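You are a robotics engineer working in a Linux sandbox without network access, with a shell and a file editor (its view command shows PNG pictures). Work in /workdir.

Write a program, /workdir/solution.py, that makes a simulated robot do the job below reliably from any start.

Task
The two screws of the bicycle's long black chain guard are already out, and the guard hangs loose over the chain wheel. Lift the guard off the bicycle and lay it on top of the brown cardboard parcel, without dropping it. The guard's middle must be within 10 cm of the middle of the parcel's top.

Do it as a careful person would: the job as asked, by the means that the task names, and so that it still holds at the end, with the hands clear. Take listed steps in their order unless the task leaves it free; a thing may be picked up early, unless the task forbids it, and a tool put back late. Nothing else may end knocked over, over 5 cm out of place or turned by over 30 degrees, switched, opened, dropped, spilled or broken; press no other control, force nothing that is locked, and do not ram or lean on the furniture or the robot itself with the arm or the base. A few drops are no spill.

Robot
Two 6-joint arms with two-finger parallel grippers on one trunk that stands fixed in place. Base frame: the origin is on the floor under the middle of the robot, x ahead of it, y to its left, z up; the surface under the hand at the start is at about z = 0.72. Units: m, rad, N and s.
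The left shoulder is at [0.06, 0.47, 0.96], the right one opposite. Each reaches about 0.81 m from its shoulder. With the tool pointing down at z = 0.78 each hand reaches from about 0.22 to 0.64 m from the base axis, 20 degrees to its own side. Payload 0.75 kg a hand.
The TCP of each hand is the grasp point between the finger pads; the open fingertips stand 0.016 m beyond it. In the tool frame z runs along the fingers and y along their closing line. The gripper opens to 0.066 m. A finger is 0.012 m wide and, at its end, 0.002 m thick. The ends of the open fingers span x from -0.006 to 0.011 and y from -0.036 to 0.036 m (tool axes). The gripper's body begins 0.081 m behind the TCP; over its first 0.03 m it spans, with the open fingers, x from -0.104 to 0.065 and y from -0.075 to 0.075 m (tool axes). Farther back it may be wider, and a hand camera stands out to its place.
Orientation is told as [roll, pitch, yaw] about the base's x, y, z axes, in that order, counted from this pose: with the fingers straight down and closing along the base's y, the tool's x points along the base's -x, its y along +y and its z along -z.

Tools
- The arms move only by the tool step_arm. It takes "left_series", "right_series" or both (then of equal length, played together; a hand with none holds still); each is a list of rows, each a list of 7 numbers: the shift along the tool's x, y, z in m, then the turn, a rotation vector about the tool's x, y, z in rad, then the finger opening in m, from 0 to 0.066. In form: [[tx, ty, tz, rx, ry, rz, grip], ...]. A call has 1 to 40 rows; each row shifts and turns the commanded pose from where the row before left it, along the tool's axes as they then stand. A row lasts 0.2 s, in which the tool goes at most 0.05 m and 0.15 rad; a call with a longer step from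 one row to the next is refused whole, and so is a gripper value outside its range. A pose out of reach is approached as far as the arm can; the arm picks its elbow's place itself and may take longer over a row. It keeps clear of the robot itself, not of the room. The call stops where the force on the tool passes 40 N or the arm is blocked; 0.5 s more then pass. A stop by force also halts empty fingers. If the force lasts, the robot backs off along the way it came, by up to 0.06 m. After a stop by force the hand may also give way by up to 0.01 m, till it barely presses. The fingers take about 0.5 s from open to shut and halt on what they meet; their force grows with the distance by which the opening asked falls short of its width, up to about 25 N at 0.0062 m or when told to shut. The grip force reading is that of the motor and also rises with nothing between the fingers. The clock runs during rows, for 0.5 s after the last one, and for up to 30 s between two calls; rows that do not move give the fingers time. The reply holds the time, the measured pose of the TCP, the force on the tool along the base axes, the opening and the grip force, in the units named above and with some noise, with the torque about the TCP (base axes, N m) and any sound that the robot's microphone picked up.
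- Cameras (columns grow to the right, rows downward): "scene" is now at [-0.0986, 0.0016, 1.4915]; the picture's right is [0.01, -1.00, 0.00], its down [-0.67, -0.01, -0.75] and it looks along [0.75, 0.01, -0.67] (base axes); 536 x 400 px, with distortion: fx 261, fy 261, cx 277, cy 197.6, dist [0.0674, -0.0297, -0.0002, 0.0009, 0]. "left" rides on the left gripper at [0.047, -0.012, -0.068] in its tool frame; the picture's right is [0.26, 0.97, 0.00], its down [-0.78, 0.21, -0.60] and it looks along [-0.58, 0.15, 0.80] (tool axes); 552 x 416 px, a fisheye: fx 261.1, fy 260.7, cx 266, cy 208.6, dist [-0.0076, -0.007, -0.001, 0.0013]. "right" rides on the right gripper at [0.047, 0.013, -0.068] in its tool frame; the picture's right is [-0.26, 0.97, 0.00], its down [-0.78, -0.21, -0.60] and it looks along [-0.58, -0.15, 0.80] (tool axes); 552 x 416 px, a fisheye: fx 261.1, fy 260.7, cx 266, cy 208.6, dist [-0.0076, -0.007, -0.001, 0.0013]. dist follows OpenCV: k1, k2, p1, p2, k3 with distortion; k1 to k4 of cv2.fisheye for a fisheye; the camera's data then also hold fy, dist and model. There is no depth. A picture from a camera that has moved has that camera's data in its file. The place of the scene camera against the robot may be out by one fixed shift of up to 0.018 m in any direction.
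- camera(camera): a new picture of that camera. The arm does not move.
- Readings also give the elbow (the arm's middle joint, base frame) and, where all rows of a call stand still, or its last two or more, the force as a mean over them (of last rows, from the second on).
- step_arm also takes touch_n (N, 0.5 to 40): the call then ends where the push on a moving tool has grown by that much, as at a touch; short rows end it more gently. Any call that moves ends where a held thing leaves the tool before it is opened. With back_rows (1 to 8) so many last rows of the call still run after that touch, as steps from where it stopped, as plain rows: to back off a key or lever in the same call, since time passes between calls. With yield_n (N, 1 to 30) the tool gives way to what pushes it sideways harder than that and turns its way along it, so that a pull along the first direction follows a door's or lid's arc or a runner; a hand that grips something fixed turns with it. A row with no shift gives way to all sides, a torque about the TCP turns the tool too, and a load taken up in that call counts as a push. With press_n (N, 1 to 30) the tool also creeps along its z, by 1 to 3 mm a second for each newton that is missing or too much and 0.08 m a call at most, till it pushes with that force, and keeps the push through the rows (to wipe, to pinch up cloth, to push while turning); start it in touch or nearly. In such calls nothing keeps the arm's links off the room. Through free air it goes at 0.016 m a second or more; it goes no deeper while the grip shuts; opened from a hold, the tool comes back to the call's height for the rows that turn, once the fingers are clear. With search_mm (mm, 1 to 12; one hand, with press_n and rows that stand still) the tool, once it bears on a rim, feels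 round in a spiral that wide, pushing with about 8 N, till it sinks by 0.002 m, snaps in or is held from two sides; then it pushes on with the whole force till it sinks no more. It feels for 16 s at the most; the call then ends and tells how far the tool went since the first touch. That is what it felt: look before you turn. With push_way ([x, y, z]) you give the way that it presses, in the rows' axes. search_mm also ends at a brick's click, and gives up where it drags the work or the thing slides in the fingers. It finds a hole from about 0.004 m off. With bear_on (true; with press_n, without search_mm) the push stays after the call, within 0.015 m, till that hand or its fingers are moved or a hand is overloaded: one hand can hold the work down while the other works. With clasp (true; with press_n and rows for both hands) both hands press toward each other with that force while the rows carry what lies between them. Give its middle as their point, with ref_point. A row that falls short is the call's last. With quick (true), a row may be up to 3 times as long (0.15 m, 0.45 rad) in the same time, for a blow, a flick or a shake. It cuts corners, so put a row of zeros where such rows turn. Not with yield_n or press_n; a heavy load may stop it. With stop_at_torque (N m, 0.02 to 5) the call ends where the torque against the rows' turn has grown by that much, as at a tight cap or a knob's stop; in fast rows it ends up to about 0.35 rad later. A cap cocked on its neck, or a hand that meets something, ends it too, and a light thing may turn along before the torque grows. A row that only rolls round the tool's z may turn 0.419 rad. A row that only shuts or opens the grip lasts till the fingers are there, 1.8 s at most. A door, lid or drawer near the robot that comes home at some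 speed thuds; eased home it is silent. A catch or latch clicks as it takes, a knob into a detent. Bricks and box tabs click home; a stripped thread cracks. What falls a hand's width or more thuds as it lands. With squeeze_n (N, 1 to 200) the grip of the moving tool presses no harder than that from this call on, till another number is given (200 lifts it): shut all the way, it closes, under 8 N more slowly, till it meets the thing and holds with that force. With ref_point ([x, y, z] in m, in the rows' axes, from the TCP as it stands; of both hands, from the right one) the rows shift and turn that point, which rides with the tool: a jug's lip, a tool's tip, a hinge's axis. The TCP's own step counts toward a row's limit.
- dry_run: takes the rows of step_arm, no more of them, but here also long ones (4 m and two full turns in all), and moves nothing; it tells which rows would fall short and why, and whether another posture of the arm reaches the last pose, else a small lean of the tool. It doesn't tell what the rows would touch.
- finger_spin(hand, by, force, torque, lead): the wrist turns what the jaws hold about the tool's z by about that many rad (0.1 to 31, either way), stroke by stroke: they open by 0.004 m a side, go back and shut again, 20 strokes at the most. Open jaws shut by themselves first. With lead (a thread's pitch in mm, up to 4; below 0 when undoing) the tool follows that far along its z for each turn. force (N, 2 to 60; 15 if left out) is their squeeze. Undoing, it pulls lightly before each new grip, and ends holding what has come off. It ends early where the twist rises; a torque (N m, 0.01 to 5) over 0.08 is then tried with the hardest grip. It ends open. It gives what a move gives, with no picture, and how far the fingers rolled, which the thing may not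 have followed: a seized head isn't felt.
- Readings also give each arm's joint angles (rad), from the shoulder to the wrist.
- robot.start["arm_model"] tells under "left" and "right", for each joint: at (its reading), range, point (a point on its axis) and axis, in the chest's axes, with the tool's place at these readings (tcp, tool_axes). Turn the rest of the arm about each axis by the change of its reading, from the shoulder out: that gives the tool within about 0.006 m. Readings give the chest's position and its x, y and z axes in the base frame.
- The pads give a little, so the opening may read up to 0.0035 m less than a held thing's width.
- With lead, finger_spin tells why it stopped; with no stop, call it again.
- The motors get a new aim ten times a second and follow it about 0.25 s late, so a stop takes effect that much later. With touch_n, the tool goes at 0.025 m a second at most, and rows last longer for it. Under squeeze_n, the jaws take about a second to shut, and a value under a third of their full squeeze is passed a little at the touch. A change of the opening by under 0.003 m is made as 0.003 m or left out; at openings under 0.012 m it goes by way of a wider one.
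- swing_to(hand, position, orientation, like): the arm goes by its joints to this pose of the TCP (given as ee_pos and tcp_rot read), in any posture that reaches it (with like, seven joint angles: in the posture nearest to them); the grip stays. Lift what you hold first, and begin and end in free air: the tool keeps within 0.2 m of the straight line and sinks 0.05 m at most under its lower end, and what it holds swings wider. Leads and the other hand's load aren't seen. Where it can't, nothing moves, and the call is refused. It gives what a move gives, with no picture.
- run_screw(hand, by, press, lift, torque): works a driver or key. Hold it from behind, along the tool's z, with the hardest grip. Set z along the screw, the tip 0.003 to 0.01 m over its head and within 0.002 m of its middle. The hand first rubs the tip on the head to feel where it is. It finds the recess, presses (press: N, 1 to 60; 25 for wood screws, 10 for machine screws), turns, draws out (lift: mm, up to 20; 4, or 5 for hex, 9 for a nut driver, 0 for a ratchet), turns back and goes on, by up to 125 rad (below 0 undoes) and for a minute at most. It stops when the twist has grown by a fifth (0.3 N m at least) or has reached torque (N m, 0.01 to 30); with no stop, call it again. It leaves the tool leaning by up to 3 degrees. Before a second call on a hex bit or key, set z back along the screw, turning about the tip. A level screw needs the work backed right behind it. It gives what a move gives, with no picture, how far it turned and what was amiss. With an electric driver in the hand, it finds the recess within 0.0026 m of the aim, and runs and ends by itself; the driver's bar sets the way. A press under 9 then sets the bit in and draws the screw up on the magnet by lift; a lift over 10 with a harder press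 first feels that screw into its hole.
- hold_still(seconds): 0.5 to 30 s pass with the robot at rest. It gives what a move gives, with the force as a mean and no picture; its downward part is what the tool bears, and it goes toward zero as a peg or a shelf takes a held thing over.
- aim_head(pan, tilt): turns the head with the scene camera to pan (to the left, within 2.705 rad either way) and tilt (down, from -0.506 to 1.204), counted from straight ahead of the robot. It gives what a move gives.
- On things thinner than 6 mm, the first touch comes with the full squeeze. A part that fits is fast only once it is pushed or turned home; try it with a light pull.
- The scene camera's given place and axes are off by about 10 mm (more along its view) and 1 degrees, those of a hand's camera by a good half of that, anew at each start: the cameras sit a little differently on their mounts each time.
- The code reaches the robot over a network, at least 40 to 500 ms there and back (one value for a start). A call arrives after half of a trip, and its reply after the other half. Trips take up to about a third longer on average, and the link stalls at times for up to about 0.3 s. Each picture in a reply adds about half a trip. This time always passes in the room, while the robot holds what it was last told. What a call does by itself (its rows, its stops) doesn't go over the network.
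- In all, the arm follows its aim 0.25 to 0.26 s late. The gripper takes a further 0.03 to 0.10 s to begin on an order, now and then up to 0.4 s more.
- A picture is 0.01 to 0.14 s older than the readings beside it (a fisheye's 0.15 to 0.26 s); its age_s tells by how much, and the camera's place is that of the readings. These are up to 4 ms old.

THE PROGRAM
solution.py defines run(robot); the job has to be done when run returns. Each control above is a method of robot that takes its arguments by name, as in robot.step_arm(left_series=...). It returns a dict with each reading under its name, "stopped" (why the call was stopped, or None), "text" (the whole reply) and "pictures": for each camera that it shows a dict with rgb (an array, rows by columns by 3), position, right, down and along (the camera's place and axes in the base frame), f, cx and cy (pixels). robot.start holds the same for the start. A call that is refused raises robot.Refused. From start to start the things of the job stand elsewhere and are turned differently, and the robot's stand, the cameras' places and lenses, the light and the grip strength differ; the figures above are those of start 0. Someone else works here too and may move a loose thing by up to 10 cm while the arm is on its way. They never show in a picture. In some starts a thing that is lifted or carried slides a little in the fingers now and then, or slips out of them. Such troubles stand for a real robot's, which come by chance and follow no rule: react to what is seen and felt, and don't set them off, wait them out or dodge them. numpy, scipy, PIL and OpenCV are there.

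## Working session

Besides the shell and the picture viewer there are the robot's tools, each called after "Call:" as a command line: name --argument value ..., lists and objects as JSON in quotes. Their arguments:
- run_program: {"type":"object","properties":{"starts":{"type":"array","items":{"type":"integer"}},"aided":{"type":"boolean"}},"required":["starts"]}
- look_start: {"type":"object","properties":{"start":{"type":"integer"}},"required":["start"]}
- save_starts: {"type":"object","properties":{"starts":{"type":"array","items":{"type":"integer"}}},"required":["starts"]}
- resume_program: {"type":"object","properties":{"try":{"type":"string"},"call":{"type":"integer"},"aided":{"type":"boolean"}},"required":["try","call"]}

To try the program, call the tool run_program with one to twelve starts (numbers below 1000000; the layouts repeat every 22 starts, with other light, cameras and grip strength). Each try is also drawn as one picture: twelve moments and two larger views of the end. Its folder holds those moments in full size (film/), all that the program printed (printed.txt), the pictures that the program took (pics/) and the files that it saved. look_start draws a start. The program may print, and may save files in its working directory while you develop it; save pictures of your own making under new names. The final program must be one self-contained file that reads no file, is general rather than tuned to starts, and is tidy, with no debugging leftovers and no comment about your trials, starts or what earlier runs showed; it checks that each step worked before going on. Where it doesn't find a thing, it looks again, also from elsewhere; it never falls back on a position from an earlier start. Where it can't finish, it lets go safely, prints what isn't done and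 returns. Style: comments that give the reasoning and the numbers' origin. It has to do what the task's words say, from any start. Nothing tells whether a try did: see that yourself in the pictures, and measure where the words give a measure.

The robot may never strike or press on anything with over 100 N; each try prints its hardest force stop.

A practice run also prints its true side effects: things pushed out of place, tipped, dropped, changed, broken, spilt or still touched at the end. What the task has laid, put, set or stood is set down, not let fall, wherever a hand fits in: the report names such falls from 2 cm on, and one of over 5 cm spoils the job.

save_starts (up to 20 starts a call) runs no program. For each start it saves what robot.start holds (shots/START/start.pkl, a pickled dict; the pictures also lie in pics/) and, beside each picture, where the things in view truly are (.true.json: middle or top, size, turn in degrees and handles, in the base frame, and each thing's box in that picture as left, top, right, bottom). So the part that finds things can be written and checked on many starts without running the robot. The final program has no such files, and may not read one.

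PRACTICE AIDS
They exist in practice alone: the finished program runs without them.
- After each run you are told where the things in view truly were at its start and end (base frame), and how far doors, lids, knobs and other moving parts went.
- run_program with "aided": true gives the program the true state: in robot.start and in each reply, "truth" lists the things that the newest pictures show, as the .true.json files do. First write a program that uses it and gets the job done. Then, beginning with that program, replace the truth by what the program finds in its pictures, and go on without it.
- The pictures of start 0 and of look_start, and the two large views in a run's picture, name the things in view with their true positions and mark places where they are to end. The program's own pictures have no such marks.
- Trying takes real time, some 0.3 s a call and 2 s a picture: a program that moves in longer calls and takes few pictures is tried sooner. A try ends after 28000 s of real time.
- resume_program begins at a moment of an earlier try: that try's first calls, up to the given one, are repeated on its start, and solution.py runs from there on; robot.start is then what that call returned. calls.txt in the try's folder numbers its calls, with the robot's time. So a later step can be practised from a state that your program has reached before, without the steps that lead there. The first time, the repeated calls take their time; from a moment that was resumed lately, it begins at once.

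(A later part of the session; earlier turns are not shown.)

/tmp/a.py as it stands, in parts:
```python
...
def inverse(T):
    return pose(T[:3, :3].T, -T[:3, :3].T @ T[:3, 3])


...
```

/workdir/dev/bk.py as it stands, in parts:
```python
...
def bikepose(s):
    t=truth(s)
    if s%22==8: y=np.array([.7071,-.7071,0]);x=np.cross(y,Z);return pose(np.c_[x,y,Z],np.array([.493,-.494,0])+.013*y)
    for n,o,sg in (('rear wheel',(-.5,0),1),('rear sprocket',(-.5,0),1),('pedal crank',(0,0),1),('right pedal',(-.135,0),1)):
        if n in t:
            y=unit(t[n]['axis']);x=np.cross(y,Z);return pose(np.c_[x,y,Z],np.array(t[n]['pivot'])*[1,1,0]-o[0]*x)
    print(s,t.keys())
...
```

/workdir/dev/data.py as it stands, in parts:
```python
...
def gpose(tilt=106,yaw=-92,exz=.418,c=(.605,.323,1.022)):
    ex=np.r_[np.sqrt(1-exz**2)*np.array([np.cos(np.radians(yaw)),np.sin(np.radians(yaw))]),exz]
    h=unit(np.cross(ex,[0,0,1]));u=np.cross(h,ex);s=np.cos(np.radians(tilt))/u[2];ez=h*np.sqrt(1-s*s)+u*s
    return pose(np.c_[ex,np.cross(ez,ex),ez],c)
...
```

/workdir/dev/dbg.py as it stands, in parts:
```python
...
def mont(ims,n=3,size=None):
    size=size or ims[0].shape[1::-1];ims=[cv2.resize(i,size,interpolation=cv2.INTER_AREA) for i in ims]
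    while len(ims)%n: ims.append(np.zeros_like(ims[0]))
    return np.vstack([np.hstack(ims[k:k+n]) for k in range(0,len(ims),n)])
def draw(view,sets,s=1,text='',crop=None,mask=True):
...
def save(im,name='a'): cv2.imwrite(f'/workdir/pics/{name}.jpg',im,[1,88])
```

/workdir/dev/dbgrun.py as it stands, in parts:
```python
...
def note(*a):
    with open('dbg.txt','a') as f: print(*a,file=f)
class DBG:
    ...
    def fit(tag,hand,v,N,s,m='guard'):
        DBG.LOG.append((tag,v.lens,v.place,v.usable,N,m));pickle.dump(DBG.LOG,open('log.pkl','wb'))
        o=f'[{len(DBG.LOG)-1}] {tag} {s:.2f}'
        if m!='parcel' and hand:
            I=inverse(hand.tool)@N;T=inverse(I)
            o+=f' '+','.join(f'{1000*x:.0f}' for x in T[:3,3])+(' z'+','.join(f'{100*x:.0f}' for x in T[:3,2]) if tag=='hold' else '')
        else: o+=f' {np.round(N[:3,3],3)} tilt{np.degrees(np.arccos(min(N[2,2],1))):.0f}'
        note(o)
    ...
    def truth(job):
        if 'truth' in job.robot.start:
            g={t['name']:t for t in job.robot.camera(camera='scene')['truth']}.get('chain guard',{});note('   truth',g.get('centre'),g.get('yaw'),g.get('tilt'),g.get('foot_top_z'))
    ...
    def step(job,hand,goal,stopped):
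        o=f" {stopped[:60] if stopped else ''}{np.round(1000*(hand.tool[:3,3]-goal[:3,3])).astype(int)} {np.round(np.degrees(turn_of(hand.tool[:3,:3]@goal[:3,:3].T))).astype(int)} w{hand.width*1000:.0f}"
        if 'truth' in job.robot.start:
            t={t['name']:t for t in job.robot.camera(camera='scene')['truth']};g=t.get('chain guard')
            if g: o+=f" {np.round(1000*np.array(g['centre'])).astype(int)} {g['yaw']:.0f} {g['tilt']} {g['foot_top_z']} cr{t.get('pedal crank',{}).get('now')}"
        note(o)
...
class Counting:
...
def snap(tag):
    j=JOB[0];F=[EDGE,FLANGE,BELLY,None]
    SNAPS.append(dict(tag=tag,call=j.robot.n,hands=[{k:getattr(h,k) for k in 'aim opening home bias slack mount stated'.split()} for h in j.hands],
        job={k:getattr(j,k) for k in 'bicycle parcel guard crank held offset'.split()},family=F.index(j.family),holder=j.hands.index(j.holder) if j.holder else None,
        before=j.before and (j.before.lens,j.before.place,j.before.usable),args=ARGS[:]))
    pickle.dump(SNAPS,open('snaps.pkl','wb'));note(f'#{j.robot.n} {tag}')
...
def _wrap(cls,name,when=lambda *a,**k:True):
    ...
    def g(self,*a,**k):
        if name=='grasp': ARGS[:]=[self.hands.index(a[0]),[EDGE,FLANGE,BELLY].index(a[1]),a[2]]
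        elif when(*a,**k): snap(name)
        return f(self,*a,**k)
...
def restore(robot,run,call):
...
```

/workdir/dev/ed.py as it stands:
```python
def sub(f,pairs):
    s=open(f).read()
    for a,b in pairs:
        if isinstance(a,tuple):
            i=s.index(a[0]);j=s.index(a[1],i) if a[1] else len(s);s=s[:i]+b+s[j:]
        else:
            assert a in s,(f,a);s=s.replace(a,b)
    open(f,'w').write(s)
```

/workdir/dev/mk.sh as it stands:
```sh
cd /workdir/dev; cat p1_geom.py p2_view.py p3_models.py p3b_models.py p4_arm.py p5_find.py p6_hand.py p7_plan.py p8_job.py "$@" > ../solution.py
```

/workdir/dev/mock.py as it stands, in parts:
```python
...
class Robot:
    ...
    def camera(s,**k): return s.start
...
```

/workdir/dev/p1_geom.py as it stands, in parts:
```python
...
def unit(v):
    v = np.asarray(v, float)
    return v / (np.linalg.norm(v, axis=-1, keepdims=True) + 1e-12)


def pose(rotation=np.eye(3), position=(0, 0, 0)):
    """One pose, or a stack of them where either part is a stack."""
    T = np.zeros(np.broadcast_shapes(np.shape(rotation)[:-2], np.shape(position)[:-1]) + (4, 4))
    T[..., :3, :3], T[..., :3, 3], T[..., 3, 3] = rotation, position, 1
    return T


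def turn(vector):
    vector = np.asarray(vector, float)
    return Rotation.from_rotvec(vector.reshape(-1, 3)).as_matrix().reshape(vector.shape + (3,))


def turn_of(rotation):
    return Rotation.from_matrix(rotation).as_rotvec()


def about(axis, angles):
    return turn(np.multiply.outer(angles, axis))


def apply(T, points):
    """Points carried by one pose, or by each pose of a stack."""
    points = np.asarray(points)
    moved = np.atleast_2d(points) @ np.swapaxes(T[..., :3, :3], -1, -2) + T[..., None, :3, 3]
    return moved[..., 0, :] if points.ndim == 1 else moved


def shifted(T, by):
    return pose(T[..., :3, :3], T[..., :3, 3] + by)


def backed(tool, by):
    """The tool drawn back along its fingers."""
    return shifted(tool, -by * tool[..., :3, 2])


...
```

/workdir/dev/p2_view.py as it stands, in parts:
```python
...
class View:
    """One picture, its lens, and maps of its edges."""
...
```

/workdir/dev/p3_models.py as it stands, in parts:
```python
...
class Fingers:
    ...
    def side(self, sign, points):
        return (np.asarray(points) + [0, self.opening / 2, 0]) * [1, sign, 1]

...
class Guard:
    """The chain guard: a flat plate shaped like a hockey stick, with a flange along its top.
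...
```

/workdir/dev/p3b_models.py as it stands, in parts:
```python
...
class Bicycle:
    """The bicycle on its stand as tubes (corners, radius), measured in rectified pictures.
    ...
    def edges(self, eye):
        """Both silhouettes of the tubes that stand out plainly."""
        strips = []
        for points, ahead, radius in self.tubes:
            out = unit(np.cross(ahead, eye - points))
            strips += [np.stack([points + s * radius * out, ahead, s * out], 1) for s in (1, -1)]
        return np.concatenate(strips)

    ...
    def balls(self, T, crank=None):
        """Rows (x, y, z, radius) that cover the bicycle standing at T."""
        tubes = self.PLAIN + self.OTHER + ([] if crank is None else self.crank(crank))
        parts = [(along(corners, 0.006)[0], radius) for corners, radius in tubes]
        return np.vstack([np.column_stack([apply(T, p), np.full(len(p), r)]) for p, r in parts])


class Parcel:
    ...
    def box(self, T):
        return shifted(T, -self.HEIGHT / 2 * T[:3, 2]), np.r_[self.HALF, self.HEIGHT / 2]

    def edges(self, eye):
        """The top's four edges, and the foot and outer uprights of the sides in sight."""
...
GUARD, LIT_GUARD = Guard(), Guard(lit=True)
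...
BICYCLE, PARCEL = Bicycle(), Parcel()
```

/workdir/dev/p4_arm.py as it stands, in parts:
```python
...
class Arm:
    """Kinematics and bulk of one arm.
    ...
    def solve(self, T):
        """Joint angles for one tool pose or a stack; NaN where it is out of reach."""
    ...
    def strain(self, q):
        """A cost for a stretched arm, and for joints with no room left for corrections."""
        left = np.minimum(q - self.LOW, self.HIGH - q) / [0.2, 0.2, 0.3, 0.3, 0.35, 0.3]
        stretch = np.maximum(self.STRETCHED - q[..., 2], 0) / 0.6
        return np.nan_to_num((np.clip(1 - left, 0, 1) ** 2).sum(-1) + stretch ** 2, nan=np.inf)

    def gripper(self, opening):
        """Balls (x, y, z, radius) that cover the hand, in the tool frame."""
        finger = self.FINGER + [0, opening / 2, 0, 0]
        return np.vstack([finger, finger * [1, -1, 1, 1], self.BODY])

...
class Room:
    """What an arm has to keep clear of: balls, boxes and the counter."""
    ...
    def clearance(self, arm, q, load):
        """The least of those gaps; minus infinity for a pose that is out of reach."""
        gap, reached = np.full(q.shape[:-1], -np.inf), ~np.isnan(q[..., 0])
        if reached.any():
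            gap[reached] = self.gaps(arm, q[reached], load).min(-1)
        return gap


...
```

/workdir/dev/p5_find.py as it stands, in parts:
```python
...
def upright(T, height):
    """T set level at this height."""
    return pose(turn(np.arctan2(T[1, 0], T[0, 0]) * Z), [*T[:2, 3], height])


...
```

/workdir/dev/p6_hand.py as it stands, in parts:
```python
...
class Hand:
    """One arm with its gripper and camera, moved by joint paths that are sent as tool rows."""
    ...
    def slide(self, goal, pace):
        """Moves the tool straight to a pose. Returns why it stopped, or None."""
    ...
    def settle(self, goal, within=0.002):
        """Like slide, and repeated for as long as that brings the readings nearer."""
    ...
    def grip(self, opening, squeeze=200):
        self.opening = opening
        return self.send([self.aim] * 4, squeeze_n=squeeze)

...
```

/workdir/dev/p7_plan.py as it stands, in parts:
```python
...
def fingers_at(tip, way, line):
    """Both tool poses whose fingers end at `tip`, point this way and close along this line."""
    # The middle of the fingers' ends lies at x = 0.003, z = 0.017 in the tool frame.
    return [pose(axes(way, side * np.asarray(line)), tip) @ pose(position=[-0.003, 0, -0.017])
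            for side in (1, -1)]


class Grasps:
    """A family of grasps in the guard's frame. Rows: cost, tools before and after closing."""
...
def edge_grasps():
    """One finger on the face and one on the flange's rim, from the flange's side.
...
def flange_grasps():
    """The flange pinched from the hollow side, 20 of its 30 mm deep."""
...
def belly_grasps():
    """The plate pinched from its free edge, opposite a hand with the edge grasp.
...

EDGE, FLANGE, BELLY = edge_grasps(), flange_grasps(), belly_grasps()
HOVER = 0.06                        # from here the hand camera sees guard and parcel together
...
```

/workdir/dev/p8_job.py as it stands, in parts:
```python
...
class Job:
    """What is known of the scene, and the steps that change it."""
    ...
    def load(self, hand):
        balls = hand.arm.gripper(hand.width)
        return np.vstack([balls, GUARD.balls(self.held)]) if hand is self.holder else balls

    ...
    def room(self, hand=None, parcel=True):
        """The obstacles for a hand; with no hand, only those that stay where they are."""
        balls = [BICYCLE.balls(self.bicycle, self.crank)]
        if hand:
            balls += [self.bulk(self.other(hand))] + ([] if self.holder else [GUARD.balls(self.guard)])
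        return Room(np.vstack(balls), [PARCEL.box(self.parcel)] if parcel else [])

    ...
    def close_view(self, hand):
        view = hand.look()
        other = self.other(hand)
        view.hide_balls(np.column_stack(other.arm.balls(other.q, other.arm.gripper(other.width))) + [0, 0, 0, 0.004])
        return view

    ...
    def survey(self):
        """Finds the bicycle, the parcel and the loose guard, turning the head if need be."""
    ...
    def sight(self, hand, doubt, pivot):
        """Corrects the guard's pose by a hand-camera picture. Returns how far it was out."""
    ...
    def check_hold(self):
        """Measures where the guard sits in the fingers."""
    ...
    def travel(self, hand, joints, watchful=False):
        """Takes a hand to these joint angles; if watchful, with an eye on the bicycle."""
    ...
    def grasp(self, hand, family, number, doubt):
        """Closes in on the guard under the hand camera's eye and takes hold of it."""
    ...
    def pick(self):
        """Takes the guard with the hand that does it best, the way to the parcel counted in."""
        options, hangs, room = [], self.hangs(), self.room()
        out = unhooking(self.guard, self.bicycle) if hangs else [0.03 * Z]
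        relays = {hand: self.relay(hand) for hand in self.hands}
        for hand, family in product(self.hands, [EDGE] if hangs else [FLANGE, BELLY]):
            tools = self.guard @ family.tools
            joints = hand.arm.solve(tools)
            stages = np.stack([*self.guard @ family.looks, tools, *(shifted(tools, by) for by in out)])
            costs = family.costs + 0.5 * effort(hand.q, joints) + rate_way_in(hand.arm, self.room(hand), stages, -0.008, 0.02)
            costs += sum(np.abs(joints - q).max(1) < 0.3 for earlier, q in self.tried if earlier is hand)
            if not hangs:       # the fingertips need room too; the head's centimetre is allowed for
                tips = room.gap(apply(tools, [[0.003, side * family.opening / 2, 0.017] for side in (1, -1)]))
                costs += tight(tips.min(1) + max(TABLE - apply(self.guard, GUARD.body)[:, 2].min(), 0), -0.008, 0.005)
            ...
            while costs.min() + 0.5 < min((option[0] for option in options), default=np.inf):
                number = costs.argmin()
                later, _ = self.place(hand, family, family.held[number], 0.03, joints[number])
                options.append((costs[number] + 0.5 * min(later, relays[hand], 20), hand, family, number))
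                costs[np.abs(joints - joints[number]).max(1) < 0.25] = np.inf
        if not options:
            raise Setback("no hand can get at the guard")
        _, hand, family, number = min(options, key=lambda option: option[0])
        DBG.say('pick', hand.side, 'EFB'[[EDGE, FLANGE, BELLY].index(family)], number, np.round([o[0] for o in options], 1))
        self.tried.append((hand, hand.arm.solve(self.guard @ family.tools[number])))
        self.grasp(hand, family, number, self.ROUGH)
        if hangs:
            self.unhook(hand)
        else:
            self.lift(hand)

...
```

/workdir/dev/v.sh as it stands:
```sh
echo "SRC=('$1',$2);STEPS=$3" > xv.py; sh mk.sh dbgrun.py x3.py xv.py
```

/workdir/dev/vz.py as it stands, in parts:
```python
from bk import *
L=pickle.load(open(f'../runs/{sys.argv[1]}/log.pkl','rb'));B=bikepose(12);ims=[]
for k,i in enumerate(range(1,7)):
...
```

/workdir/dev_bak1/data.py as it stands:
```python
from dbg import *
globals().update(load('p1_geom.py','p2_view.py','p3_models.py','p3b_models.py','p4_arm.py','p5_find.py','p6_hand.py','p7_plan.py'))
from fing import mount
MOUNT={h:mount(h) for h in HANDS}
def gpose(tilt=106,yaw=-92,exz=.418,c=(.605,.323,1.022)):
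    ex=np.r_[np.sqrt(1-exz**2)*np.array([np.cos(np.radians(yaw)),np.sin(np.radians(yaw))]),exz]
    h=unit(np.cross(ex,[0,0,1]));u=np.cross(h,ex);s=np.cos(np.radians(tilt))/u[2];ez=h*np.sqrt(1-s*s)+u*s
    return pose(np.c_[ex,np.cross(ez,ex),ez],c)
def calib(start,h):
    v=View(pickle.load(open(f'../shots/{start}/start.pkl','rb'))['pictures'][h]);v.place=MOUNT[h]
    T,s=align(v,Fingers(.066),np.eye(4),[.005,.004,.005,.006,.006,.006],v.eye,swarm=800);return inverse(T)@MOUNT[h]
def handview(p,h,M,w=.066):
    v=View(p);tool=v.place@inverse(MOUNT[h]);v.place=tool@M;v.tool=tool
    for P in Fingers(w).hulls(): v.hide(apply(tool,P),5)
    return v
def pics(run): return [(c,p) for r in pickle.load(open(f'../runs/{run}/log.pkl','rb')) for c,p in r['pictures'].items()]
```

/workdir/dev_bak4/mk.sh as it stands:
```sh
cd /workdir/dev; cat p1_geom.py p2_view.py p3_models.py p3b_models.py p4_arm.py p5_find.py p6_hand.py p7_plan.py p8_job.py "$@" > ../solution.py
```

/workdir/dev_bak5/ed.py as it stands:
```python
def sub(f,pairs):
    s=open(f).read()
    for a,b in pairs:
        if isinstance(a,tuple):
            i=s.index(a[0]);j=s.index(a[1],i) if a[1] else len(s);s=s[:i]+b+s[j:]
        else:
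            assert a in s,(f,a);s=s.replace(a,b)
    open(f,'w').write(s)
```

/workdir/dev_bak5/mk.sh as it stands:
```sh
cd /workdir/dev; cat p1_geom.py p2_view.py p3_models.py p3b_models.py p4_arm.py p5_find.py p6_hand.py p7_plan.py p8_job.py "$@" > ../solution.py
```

```bash
cd /workdir/dev; cat x8.py | head -30; cat xv.py; cat > q5.py <<'E'
from mock import *
np.set_printoptions(precision=2,suppress=True,linewidth=200)
B=bikepose(5);G=B@Bicycle.HANGING;G=shifted(G,np.array(truth(5)['chain guard']['centre'])-G[:3,3]);B=G@inverse(Bicycle.HANGING)
P=pose(about(Z,np.radians(-128)),[.402,-.173,.87])
arm=Arm('right');room=Room(BICYCLE.balls(B,Bicycle.PEDAL),[PARCEL.box(P)])
a=np.radians(43);line=np.array([np.sin(a),np.cos(a),0]);tan=np.array([np.cos(a),-np.sin(a),0]);mid=np.array([.2045,.0005,Guard.FACE])
for k in (0,1):
  for lean in range(-45,46,15):
    way=-Z+np.tan(np.radians(lean))*tan
    T=fingers_at(mid-.017*Z,way,line)[k];tool=G@T
    q=arm.solve(np.stack([backed(tool,.1),tool,shifted(tool,.05*Z-.1*B[:3,1])]))
    print(k,lean,'camdir',(-T[:3,0])@tan,q[1],arm.strain(q),1000*room.clearance(arm,q,Arm.BODY),1000*room.clearance(arm,q[1],arm.gripper(.066)))
E
OMP_NUM_THREADS=1 python3 q5.py
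```

```text
def run(robot):
    def go(d,n):
        r=robot.step_arm(left_series=[[-d[0],d[1],-d[2],0,0,0,.066]]*n)
        note(d,n,round(r['t'],1),np.round(r['left_ee_pos'],3),r['stopped'],[l[:170] for l in r['text'].split('\n') if 'reach' in l],[k for k in r if 'reach' in k or 'short' in k])
    go([0,0,0],1);go([0,.02,0],30);go([0,-.02,0],30)
    r=robot.swing_to(hand='left',position=[.3,.47,1.158],orientation=[0,0,0]);note(r['left_ee_pos'])
    go([0,-.02,0],10);go([-.02,0,0],10);go([0,0,-.02],20);go([0,0,.02],5);go([0,0,.02],5)
    d=robot.dry_run(left_series=[[0,0,.02,0,0,0,.066]]*20);note({k:str(v)[:200] for k,v in d.items() if k!='truth'})
SRC=('073_start530',30)
0 -45 camdir 0.7071067811858405 [ 0.6   0.2   2.19 -2.7   1.3  -1.89] [0.   0.03 0.  ] [63.57 38.54 63.57] 0.21808298397665069
0 -30 camdir 0.8660254037835726 [ 0.74  0.28  2.06 -2.33  1.41 -2.06] [0. 0. 0.] [63.57 52.   63.57] 0.6932577285419542
0 -15 camdir 0.9659258262881024 [ 0.82  0.38  1.85 -2.04  1.54 -2.2 ] [0. 0. 0.] [63.57 63.57 54.76] 1.0081714443106036
0 0 camdir 0.999999999999 [ 0.85  0.49  1.59 -1.83  1.68 -2.34] [0.08 0.   0.03] [45.54 57.95 31.57] 1.1543592354654888
0 15 camdir 0.9659258262881024 [ 0.85  0.64  1.27 -1.68  1.84 -2.48] [0.66 0.06 0.69] [16.9  35.41  5.87] 1.1145279023830308
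0 30 camdir 0.8660254037835726 [ 0.83  0.83  0.84 -1.63  2.02 -2.68] [ inf 1.24  inf] [-inf 6.08 -inf] 0.4610674172498006
0 45 camdir 0.7071067811858405 [nan nan nan nan nan nan] [inf inf inf] [-inf -inf -inf] -inf
1 -45 camdir -0.7071067811858405 [ 0.62  0.21  2.18 -2.68  1.3   1.24] [0.   0.01 0.  ] [63.57 40.06 63.57] -0.7702063235847283
1 -30 camdir -0.8660254037835726 [ 0.75  0.29  2.04 -2.32  1.41  1.07] [0. 0. 0.] [63.57 47.91 63.57] -0.080588648112845
1 -15 camdir -0.9659258262881024 [ 0.82  0.39  1.83 -2.04  1.54  0.93] [0. 0. 0.] [63.57 58.56 63.57] 0.47117841420487705
1 0 camdir -0.999999999999 [ 0.86  0.51  1.56 -1.83  1.68  0.79] [0.07 0.   0.03] [63.08 56.47 63.57] 0.8688633499760517
1 15 camdir -0.9659258262881024 [ 0.85  0.66  1.23 -1.69  1.84  0.64] [0.71 0.08 0.71] [57.56 42.13 57.73] 1.1015264119108625
1 30 camdir -0.8660254037835726 [ 0.82  0.86  0.78 -1.64  2.02  0.43] [ inf 1.39  inf] [-inf 29.1 -inf] 0.8888033255678787
1 45 camdir -0.7071067811858405 [nan nan nan nan nan nan] [inf inf inf] [-inf -inf -inf] -inf
```

```bash
cd /workdir/dev; python3 - <<'E'
from ed import sub
sub('p7_plan.py',[("EDGE, FLANGE, BELLY = edge_grasps(), flange_grasps(), belly_grasps()",
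'''def nose_grasps():
    """Across the curved nose, 49 mm from flange to free edge, from the face's side.

    This is 0.18 m from the weight, so it is only for a guard whose middle no hand can reach,
    and only bears it while it stays upright.
    """
    line, ahead = about(Z, np.radians(-43))[:, [1, 0]].T
    rows = []
    for lean in np.radians(np.arange(-30, 11, 10)):
        tools = fingers_at([0.2045, 0.0005, Guard.FACE - 0.016], np.tan(lean) * ahead - Z, line)[1:]
        rows.append((8 + (lean / 0.6) ** 2, tools, tools))
    return Grasps((0.066, 0.066), (0.042, 0.054), (Guard.TOP, 0), [0], line, [(0.04, 0.1), (0, 0.045)], rows)


EDGE, FLANGE, BELLY, NOSE = edge_grasps(), flange_grasps(), belly_grasps(), nose_grasps()'''),])
sub('p8_job.py',[("[EDGE] if hangs else","[EDGE, NOSE] if hangs else"),("'EFB'[[EDGE, FLANGE, BELLY]","'EFBN'[[EDGE, FLANGE, BELLY, NOSE]")])
sub('dbgrun.py',[("[EDGE,FLANGE,BELLY,None]","[EDGE,FLANGE,BELLY,None,NOSE]"),("[EDGE,FLANGE,BELLY].index","[EDGE,FLANGE,BELLY,None,NOSE].index")])
E
cat > x9.py <<'E'
def run(robot):
    job=Job(robot);job.survey();hand=job.hands[1];tool=NOSE.tools[2]
    job.travel(hand,hand.arm.solve(job.guard@NOSE.looks[0,2]))
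    for d in (job.ROUGH,np.multiply(job.ROUGH,.5)):
        note(job.sight(hand,d,tool[:3,3]));hand.settle(job.guard@NOSE.looks[0,2])
    hand.settle(job.guard@NOSE.looks[1,2]);note(job.sight(hand,job.FINE,tool[:3,3]))
    B=job.bicycle
    for way,tip,y in (([-.9,.45,-.1],[.19,-.10,1.10],Z),([-.6,.6,-.5],[.15,-.12,1.17],Z),([-.6,.7,.3],[.15,-.12,1.03],Z)):
        for T in fingers_at(tip,way,y):
            q=hand.arm.solve(B@T)
            if not np.isnan(q).any() and np.abs(q-hand.q).max()<2.2:
                job.travel(hand,q);v=job.close_view(hand);DBG.fit('x',hand,v,job.guard,0,'lit');break
E
sh mk.sh dbgrun.py x9.py
```

```text
(no output)
```

Call:
run_program --starts '[5]' --aided true

```text
start 5: the program ran to its end; ended at 55 s after 23 calls; force stops 0; side effects: none; picture: runs/084_start5/film.png
truly, at the start (base frame, m): chain guard middle [0.657, -0.129, 1.022], turned -137.0 degrees; parcel middle [0.402, -0.173, 0.795], turned -128.0 degrees; long brake rod middle [0.462, -0.371, 1.269], slid to -0.0 (shut -0.001, open 0.005); front wheel middle [0.142, -0.667, 1.063], turned to -0.6 degrees (shut 0.0, open 360.0); left pedal middle [0.618, -0.459, 1.174], turned to 0.0 degrees (shut 0.0, open 360.0); pedal crank middle [0.598, -0.249, 1.058], turned to -1.0 degrees (shut 0.0, open 360.0); handlebar middle [0.37, -0.516, 1.536], turned to -41.6 degrees (shut -62.0, open 62.0)
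truly, at the end (base frame, m): chain guard middle [0.657, -0.129, 1.022], turned -137.0 degrees; parcel middle [0.402, -0.173, 0.795], turned -128.0 degrees; front guard bracket middle [0.5, -0.289, 1.087], turned to 0.0 degrees (shut 0.0, open 0.0); lower bell crank middle [0.546, -0.286, 1.101], turned to -0.0 degrees (shut -1.0, open 5.0); pedal crank middle [0.598, -0.249, 1.058], turned to -1.0 degrees (shut 0.0, open 360.0); long brake rod middle [0.462, -0.371, 1.269], slid to -0.0 (shut -0.001, open 0.005); right pedal middle [0.597, -0.057, 0.942], turned to 0.0 degrees (shut 0.0, open 360.0); left pedal middle [0.618, -0.459, 1.174], turned to 0.0 degrees (shut 0.0, open 360.0); rear brake stirrup middle [0.708, -0.154, 1.053], slid to -0.0 (shut 0.0, open 0.004); rear guard bracket middle [0.733, -0.044, 1.11], turned to 0.0 degrees (shut 0.0, open 0.0)
truly, parts that move: long brake rod slides from -1 (shut) to 5 (open) mm: -0 at the start, -0 to -0 on the way, -0 at the end; front wheel turns from 0 (shut) to 360 (open) degrees: -0.6 at the start, -0.6 to -0.6 on the way, -0.6 at the end; left pedal turns from 0 (shut) to 360 (open) degrees: 0 at the start, 0 to 0 on the way, 0 at the end; pedal crank turns from 0 (shut) to 360 (open) degrees: -1 at the start, -1 to -1 on the way, -1 at the end; handlebar turns from -62 (shut) to 62 (open) degrees: -41.6 at the start, -41.6 to -41.6 on the way, -41.6 at the end; right pedal turns from 0 (shut) to 360 (open) degrees: 0 at the start, 0 to 0 on the way, 0 at the end; rear brake stirrup slides from 0 (shut) to 4 (open) mm: -0 at the start, -0 to -0 on the way, -0 at the end; rear guard bracket turns from 0 (shut) to 0 (open) degrees: 0 at the start, 0 to 0 on the way, 0 at the end
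```

```bash
cd /workdir/dev; cat ../runs/084_start5/dbg.txt; cat > q6.py <<'E'
from data import *
import sys
L=pickle.load(open(f'../runs/{sys.argv[1]}/log.pkl','rb'));ims=[]
for i in map(int,sys.argv[2:]):
    e=L[i];v=View(e[1]);v.place=e[2];N=e[4]
    ims.append(draw(v,[(apply(N,LIT_GUARD.edges(apply(inverse(N),v.eye))[::6,0]),(0,255,0))],s=1.4,mask=False,text=f'{i} {e[0]}'))
save(mont(ims,2))
E
python3 q6.py 084_start5 2 3 4 5
```

```text
[0] survey [ 669 -125 1026] [ 411 -174] s2.00 z-0.29 cr221
[1] see 0.73 236,-1,98
0.023012885877426687
[2] see 0.66 244,18,114
0.0021937885944883894
[3] see 0.89 210,-1,63
0.002835320636012826
[4] x 0.00 338,-48,61
[5] x 0.00 326,35,54
[6] x 0.00 259,-92,98
```

View /workdir/pics/a.jpg

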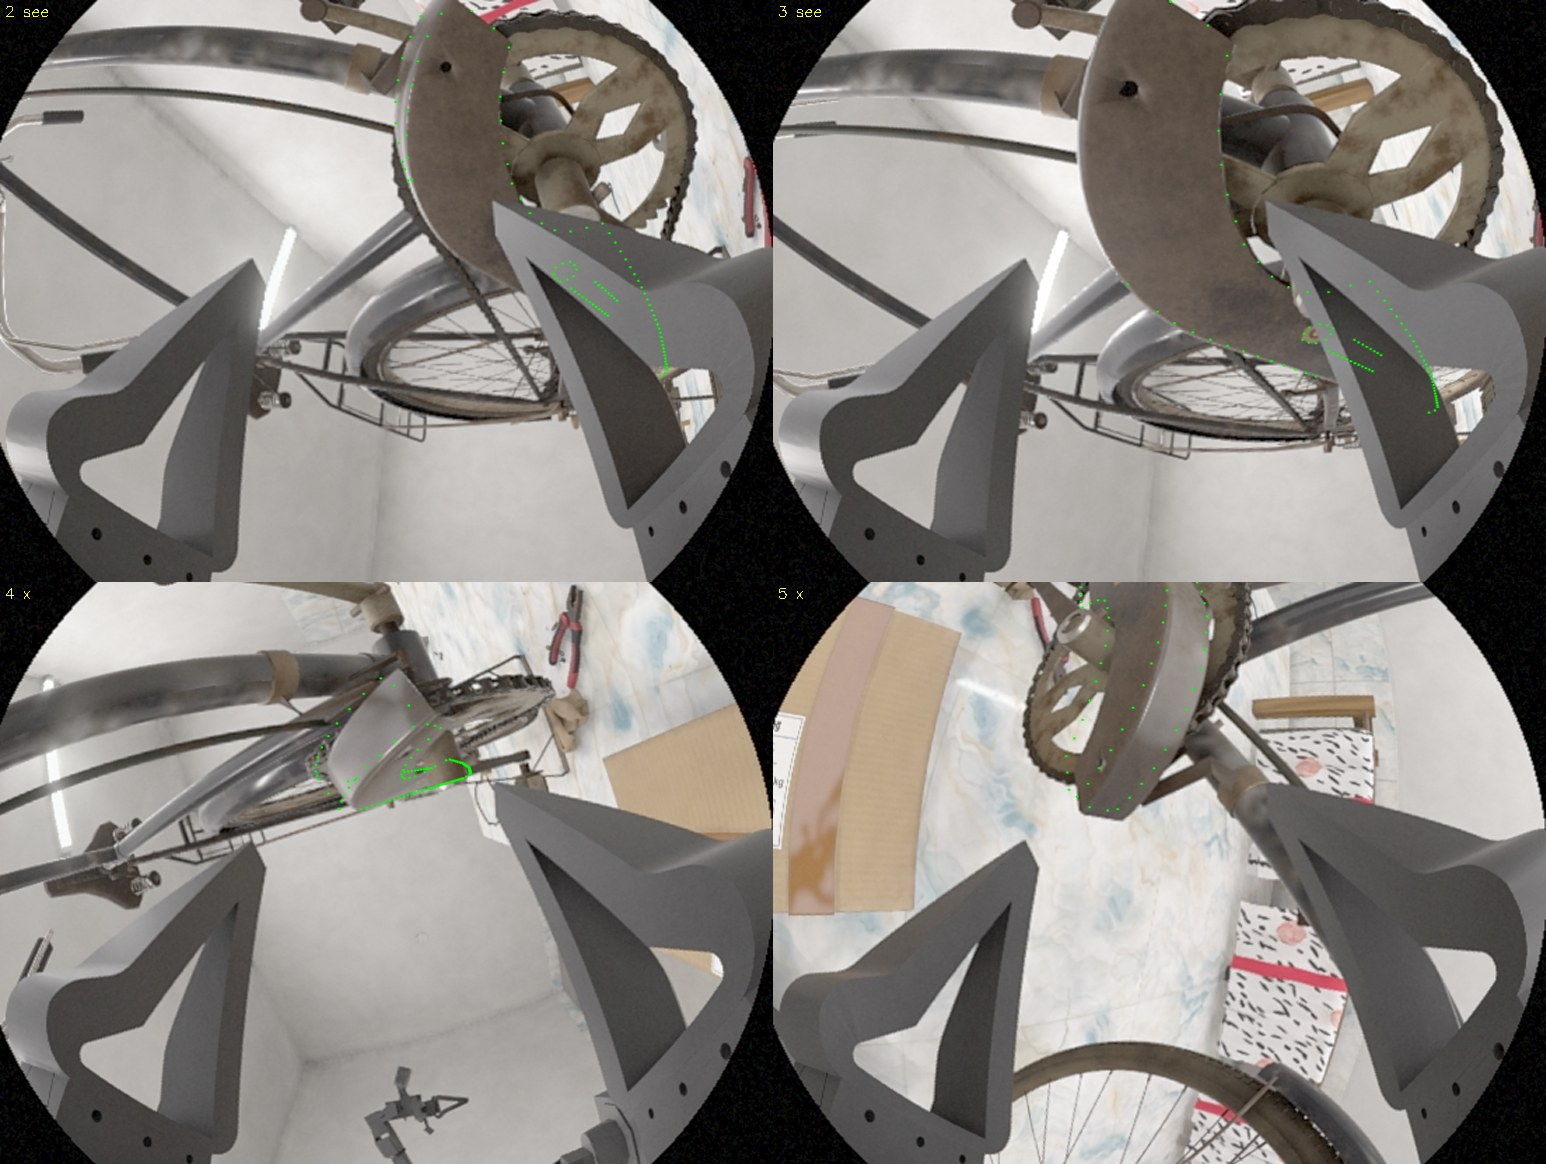

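```bash
cd /workdir; grep -l "cr-\?[0-9.]*$" runs/0[3-8]*/dbg.txt | xargs grep -c " w[0-9]* \[" | grep -v ":0" | tail -12
```

```text
runs/058_start480/dbg.txt:11
runs/060_start484/dbg.txt:5
runs/061_start484/dbg.txt:22
runs/062_start484/dbg.txt:8
runs/063_start484/dbg.txt:4
runs/066_start465/dbg.txt:6
runs/066_start466/dbg.txt:6
runs/066_start474/dbg.txt:6
runs/066_start497/dbg.txt:6
runs/069_start505/dbg.txt:10
runs/070_start500/dbg.txt:5
runs/074_start530/dbg.txt:12
```

```bash
cd /workdir/dev; cat > q7.py <<'E'
from mock import *
import re
np.set_printoptions(precision=0,suppress=True,linewidth=200)
for run in ('066_start465','066_start466','066_start474','066_start497'):
    s=int(run[9:])%22;B=bikepose(s);print(run);n=0
    for l in open(f'../runs/{run}/dbg.txt'):
        m=re.search(r'w(\d+) \[([-\d ]+)\] (-?\d+) (\d+) \[([\d.]+), ([\d.]+)\] cr(\S+)',l)
        if m and n<8:
            n+=1;c=np.array(m[2].split(),float)/1000;yaw,tilt=float(m[3]),float(m[4]);h=float(m[6])-float(m[5])
            best=min((abs(np.abs(gpose(tilt,yaw,e,c)[2,:3])@[.498,.111,.031]-h),e) for e in np.arange(0,.6,.002))[1]
            G=inverse(B)@gpose(tilt,yaw,best,c);D=G@inverse(Bicycle.HANGING)
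            print(' w',m[1],'nose',1000*(apply(G,[.2045,0,.0155])-apply(Bicycle.HANGING,[.2045,0,.0155])),'mid',1000*(apply(G,[.04,.055,0])-apply(Bicycle.HANGING,[.04,.055,0])),'turn(guard axes)',np.degrees(turn_of((inverse(Bicycle.HANGING)@G)[:3,:3])),m[7])
E
OMP_NUM_THREADS=1 python3 q7.py
```

```text
066_start465
 w 40 nose [ 1.  1. -1.] mid [1. 0. 1.] turn(guard axes) [ 1. -0. -0.] -1.6
 w 39 nose [3. 2. 1.] mid [ 2. -1.  6.] turn(guard axes) [ 3. -1. -2.] -1.6
 w 37 nose [ 3. -5. -0.] mid [ 2. -6.  5.] turn(guard axes) [ 7. -2. -1.] -5.1
 w 34 nose [ 2. -6. -3.] mid [  1. -10.   3.] turn(guard axes) [13. -4. -1.] -12.5
 w 31 nose [ 15. -22.  46.] mid [ 19. -47.  28.] turn(guard axes) [26.  2.  4.] -19.9
 w 31 nose [ 13. -49.  66.] mid [ 17. -72.  46.] turn(guard axes) [27.  2.  4.] -19.9
066_start466
 w 38 nose [ 8. -2.  2.] mid [ 7. -4. 15.] turn(guard axes) [ 4. -2. -4.] -1.5
 w 37 nose [13. -7. 14.] mid [12. -9. 21.] turn(guard axes) [ 8. -3. -2.] -1.5
 w 32 nose [13.  3. 54.] mid [16. -9. 37.] turn(guard axes) [21. -0.  5.] -1.5
 w 32 nose [11. -1. 65.] mid [ 13. -18.  50.] turn(guard axes) [23.  0.  4.] -1.5
 w 32 nose [ 16. -30.  62.] mid [ 18. -43.  48.] turn(guard axes) [21. -1.  4.] -1.5
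 w 32 nose [ 15. -56.  63.] mid [ 17. -69.  47.] turn(guard axes) [22. -1.  4.] -1.5
066_start474
 w 38 nose [ 6. -2.  1.] mid [ 6. -5. 13.] turn(guard axes) [ 6. -2. -3.] -1.6
 w 35 nose [ 18. -12.  16.] mid [ 17. -16.  30.] turn(guard axes) [12. -5. -3.] -1.6
 w 31 nose [14.  3. 57.] mid [ 17. -17.  37.] turn(guard axes) [28.  0.  5.] -1.6
 w 31 nose [14. -6. 66.] mid [ 18. -26.  46.] turn(guard axes) [29. -0.  5.] -1.6
 w 31 nose [ 16. -32.  70.] mid [ 19. -50.  51.] turn(guard axes) [29. -1.  5.] -1.6
 w 31 nose [ 18. -54.  66.] mid [ 21. -74.  47.] turn(guard axes) [29. -0.  5.] -1.6
066_start497
 w 38 nose [ 5. -2.  2.] mid [ 4. -3. 10.] turn(guard axes) [ 4. -2. -2.] -1.4
 w 37 nose [ 7. -2.  4.] mid [ 6. -4. 14.] turn(guard axes) [ 5. -2. -3.] -1.4
 w 35 nose [11. -9.  6.] mid [ 10. -12.  19.] turn(guard axes) [11. -4. -3.] -1.3
 w 30 nose [ 23. -20.  79.] mid [ 28. -32.  50.] turn(guard axes) [25.  0.  9.] -1.3
 w 30 nose [ 16. -42.  84.] mid [ 21. -52.  56.] turn(guard axes) [26. -1.  9.] -1.3
 w 30 nose [ 15. -63.  83.] mid [ 21. -77.  54.] turn(guard axes) [28.  0.  8.] -1.3
```

```bash
cd /workdir/dev; python3 - <<'E'
from ed import sub
sub('p7_plan.py',[("[0], line, [(0.04, 0.1), (0, 0.045)]","[0], -line, [(0.035, 0.1), (0, 0.045)]")])
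E
cat > x9.py <<'E'
def run(robot):
    job=Job(robot);job.survey();hand=job.hands[1]
    job.grasp(hand,NOSE,2,job.ROUGH);hand.grip(0);snap('held');DBG.step(job,hand,hand.tool,None)
    job.check_hold()
E
sh mk.sh dbgrun.py x9.py
```

```text
(no output)
```

Call:
run_program --starts '[5]' --aided true

```text
start 5: the program ran to its end; ended at 43 s after 24 calls; force stops 0; side effects: chain guard is still touched; picture: runs/085_start5/film.png
truly, at the start (base frame, m): chain guard middle [0.657, -0.129, 1.022], turned -137.0 degrees; parcel middle [0.402, -0.173, 0.795], turned -128.0 degrees; long brake rod middle [0.462, -0.371, 1.269], slid to -0.0 (shut -0.001, open 0.005); front wheel middle [0.142, -0.667, 1.063], turned to -0.6 degrees (shut 0.0, open 360.0); left pedal middle [0.618, -0.459, 1.174], turned to 0.0 degrees (shut 0.0, open 360.0); pedal crank middle [0.598, -0.249, 1.058], turned to -1.0 degrees (shut 0.0, open 360.0); handlebar middle [0.37, -0.516, 1.536], turned to -41.6 degrees (shut -62.0, open 62.0)
truly, at the end (base frame, m): chain guard middle [0.656, -0.129, 1.022], turned -137.0 degrees; parcel middle [0.402, -0.173, 0.795], turned -128.0 degrees; front guard bracket middle [0.5, -0.289, 1.087], turned to 0.0 degrees (shut 0.0, open 0.0); pedal crank middle [0.598, -0.249, 1.058], turned to -1.5 degrees (shut 0.0, open 360.0); long brake rod middle [0.462, -0.371, 1.269], slid to -0.0 (shut -0.001, open 0.005); rear brake stirrup middle [0.708, -0.154, 1.053], slid to -0.0 (shut 0.0, open 0.004); left pedal middle [0.618, -0.458, 1.175], turned to 0.0 degrees (shut 0.0, open 360.0); right pedal middle [0.596, -0.058, 0.941], turned to 0.0 degrees (shut 0.0, open 360.0); rear guard bracket middle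 [0.733, -0.044, 1.11], turned to -0.0 degrees (shut 0.0, open 0.0); bicycle middle [0.768, -0.098, 1.34], turned -135.0 degrees
truly, parts that move: long brake rod slides from -1 (shut) to 5 (open) mm: -0 at the start, -0 to -0 on the way, -0 at the end; front wheel turns from 0 (shut) to 360 (open) degrees: -0.6 at the start, -0.6 to -0.6 on the way, -0.6 at the end; left pedal turns from 0 (shut) to 360 (open) degrees: 0 at the start, 0 to 0 on the way, 0 at the end; pedal crank turns from 0 (shut) to 360 (open) degrees: -1 at the start, -1.5 to -1 on the way, -1.5 at the end; handlebar turns from -62 (shut) to 62 (open) degrees: -41.6 at the start, -41.6 to -41.6 on the way, -41.6 at the end; rear brake stirrup slides from 0 (shut) to 4 (open) mm: -0 at the start, -0 to -0 on the way, -0 at the end; right pedal turns from 0 (shut) to 360 (open) degrees: 0 at the start, 0 to 0 on the way, 0 at the end; rear guard bracket turns from 0 (shut) to 0 (open) degrees: 0 at the start, 0 to 0 on the way, -0 at the end
```

```bash
cd /workdir/dev; cat ../runs/085_start5/dbg.txt; python3 q6.py 085_start5 1 2 3 4
```

```text
[0] survey [ 669 -125 1026] [ 411 -174] s2.00 z-0.29 cr221
[1] see 0.80 192,-50,93
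[2] see 0.78 192,-40,115
[3] see 0.84 209,-3,63
 in [0 0 1] [ 0 -1  0] w66 [ 657 -129 1022] -137 106 [0.865, 1.178] cr-1.0
#19 grip
shut 0.0484
#21 held
 [0 0 0] [0 0 0] w48 [ 656 -129 1022] -137 106 [0.865, 1.178] cr-1.4
[4] hold 0.59 203,3,17 z-11,7,-99
```

View /workdir/pics/a.jpg

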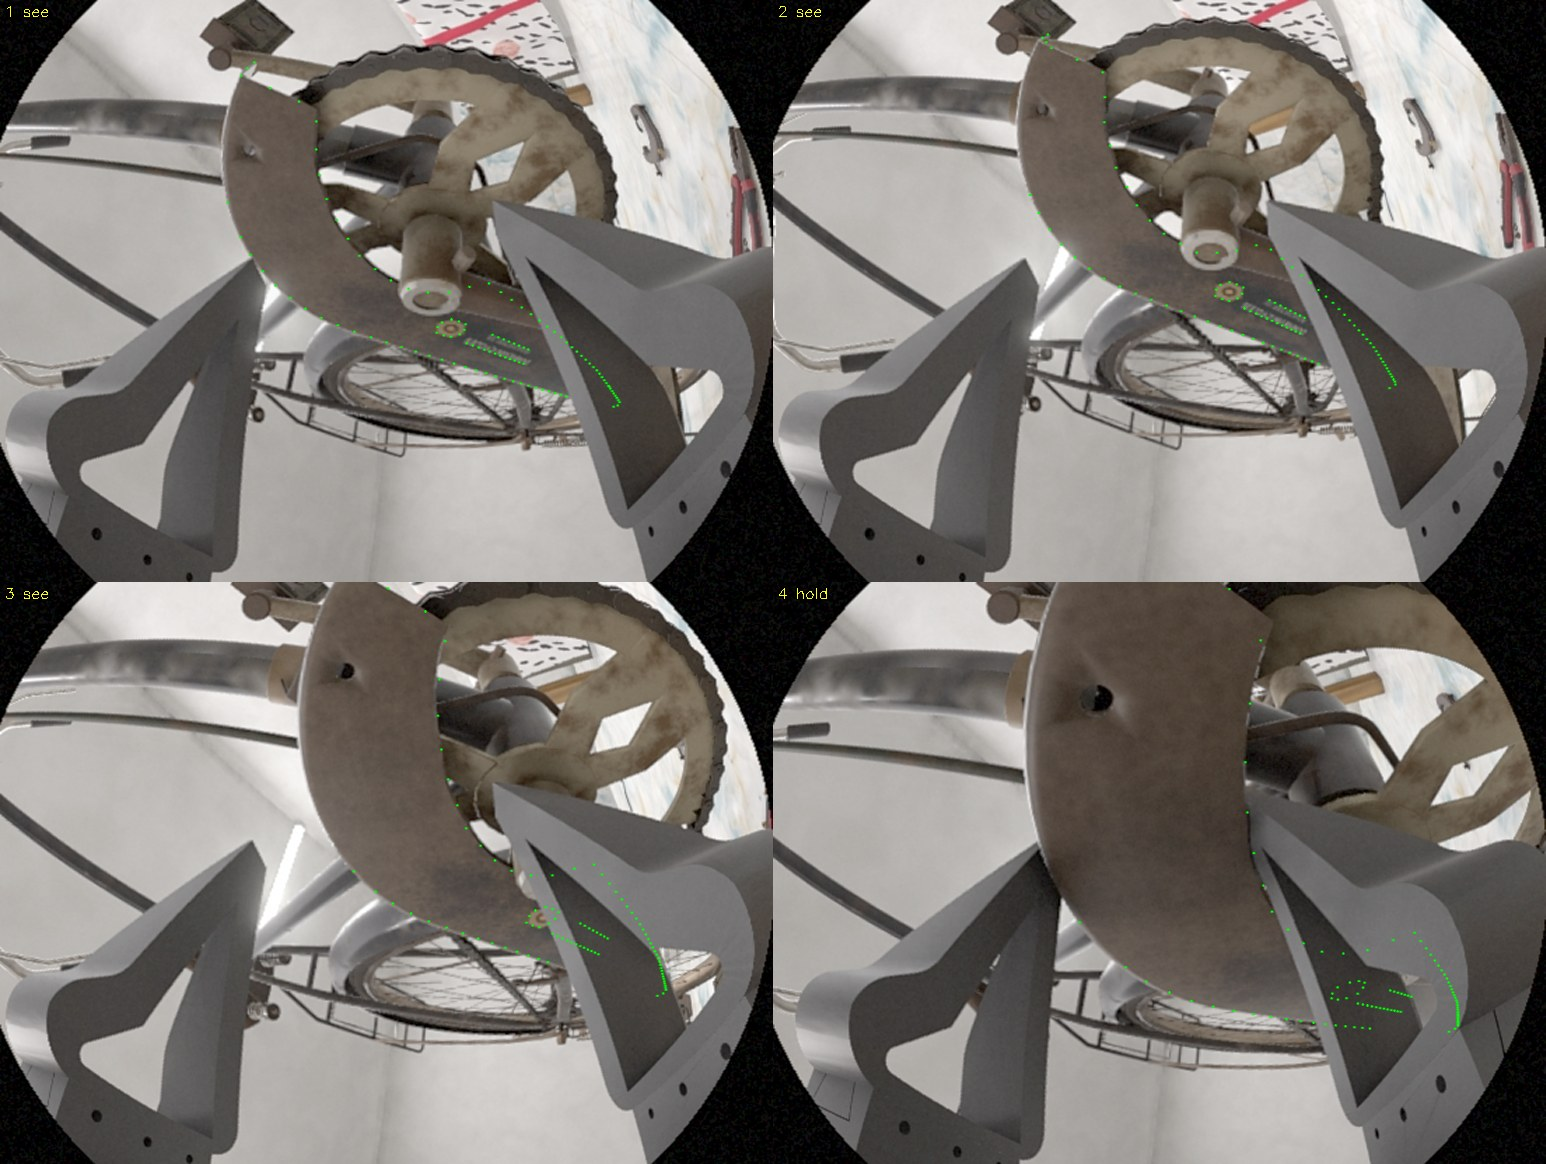

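```bash
cd /workdir/dev; cat > xh.py <<'E'
def gpose(tilt,yaw,exz,c):
    ex=np.r_[np.sqrt(1-exz**2)*np.array([np.cos(np.radians(yaw)),np.sin(np.radians(yaw))]),exz]
    h=unit(np.cross(ex,[0,0,1]));u=np.cross(h,ex);s=np.clip(np.cos(np.radians(tilt))/u[2],-1,1);ez=h*np.sqrt(1-s*s)+u*s
    return pose(np.c_[ex,np.cross(ez,ex),ez],c)
def true_guard(job):
    t={t['name']:t for t in job.robot.camera(camera='scene')['truth']};g=t['chain guard'];h=g['foot_top_z'][1]-g['foot_top_z'][0]
    e=min((abs(np.abs(gpose(g['tilt'],g['yaw'],e,g['centre'])[2,:3])@[.498,.111,.031]-h),e) for e in np.arange(0,.9,.002))[1]
    return gpose(g['tilt'],g['yaw'],e,g['centre']),t.get('pedal crank',{}).get('now')
def show(job,hand,tag,T0,G0):
    G,cr=true_guard(job);R=job.bicycle[:3,:3];i=lambda v:','.join(f'{x:.0f}' for x in v)
    note(tag,'tool',i(1000*(hand.tool[:3,3]-T0[:3,3])@R),'nose',i(1000*(apply(G,[.2045,0,.0155])-apply(G0,[.2045,0,.0155]))@R),'mid',i(1000*(apply(G,[.04,.055,0])-apply(G0,[.04,.055,0]))@R),
      'turn',i(np.degrees(turn_of((inverse(G0)@G)[:3,:3]))),'f',i(np.array(hand.reply[hand.side+'_contact_force'])@R),f'w{hand.width*1000:.1f} cr{cr}')
E
cat > x9.py <<'E'
def run(robot):
    job,_=restore(robot,'085_start5',21);hand=job.holder;T0=hand.tool;G0,_=true_guard(job);B=job.bicycle;g=job.guard
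    ahead,up,away=B[:3,0],unit(Z-g[2,2]*g[:3,2]),-B[:3,1]
    for name,seq in (('up',[(0,8,0),(0,16,0)]),('fw',[(8,0,0),(16,0,0),(24,0,0)]),('out',[(0,0,8),(0,0,16)]),('fu',[(8,8,0),(16,16,0),(24,24,0),(24,40,0)])):
        for s in seq+[(0,0,0)]:
            hand.slide(shifted(T0,np.array(s)/1000@[ahead,up,away]),Hand.SLOW);show(job,hand,f'{name} {s}',T0,G0)
E
sh mk.sh dbgrun.py xh.py x9.py
```

```text
(no output)
```

Call:
resume_program --try "runs/085_start5" --call 21 --aided true

```text
start 5: the program ran to its end; ended at 87 s after 36 calls; force stops 8, the hardest at 40 N; side effects: chain guard is still touched; picture: runs/086_start5/film.png
truly, at the start (base frame, m): chain guard middle [0.657, -0.129, 1.022], turned -137.0 degrees; parcel middle [0.402, -0.173, 0.795], turned -128.0 degrees; long brake rod middle [0.462, -0.371, 1.269], slid to -0.0 (shut -0.001, open 0.005); front wheel middle [0.142, -0.667, 1.063], turned to -0.6 degrees (shut 0.0, open 360.0); left pedal middle [0.618, -0.459, 1.174], turned to 0.0 degrees (shut 0.0, open 360.0); pedal crank middle [0.598, -0.249, 1.058], turned to -1.0 degrees (shut 0.0, open 360.0); handlebar middle [0.37, -0.516, 1.536], turned to -41.6 degrees (shut -62.0, open 62.0)
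truly, at the end (base frame, m): chain guard middle [0.651, -0.131, 1.011], turned -137.0 degrees; parcel middle [0.402, -0.173, 0.795], turned -128.0 degrees; front guard bracket middle [0.499, -0.288, 1.087], turned to 0.0 degrees (shut 0.0, open 0.0); lower bell crank middle [0.544, -0.285, 1.1], turned to -0.0 degrees (shut -1.0, open 5.0); pedal crank middle [0.597, -0.249, 1.058], turned to -11.2 degrees (shut 0.0, open 360.0); long brake rod middle [0.461, -0.37, 1.269], slid to -0.0 (shut -0.001, open 0.005); rear brake stirrup middle [0.707, -0.154, 1.053], slid to -0.0 (shut 0.0, open 0.004); left pedal middle [0.632, -0.442, 1.197], turned to 0.0 degrees (shut 0.0, open 360.0); right pedal middle [0.58, -0.073, 0.919], turned to 0.0 degrees (shut 0.0, open 360.0); rear guard bracket middle [0.732, -0.044, 1.11], turned to -0.0 degrees (shut 0.0, open 0.0); bicycle middle [0.767, -0.097, 1.339], turned -135.0 degrees
truly, parts that move: long brake rod slides from -1 (shut) to 5 (open) mm: -0 at the start, -0 to -0 on the way, -0 at the end; front wheel turns from 0 (shut) to 360 (open) degrees: -0.6 at the start, -0.6 to -0.6 on the way, -0.6 at the end; left pedal turns from 0 (shut) to 360 (open) degrees: 0 at the start, 0 to 0 on the way, 0 at the end; pedal crank turns from 0 (shut) to 360 (open) degrees: -1 at the start, -11.2 to -1 on the way, -11.2 at the end; handlebar turns from -62 (shut) to 62 (open) degrees: -41.6 at the start, -41.6 to -41.6 on the way, -41.6 at the end; rear brake stirrup slides from 0 (shut) to 4 (open) mm: -0 at the start, -0 to -0 on the way, -0 at the end; right pedal turns from 0 (shut) to 360 (open) degrees: 0 at the start, 0 to 0 on the way, 0 at the end; rear guard bracket turns from 0 (shut) to 0 (open) degrees: 0 at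 the start, 0 to 0 on the way, -0 at the end
```

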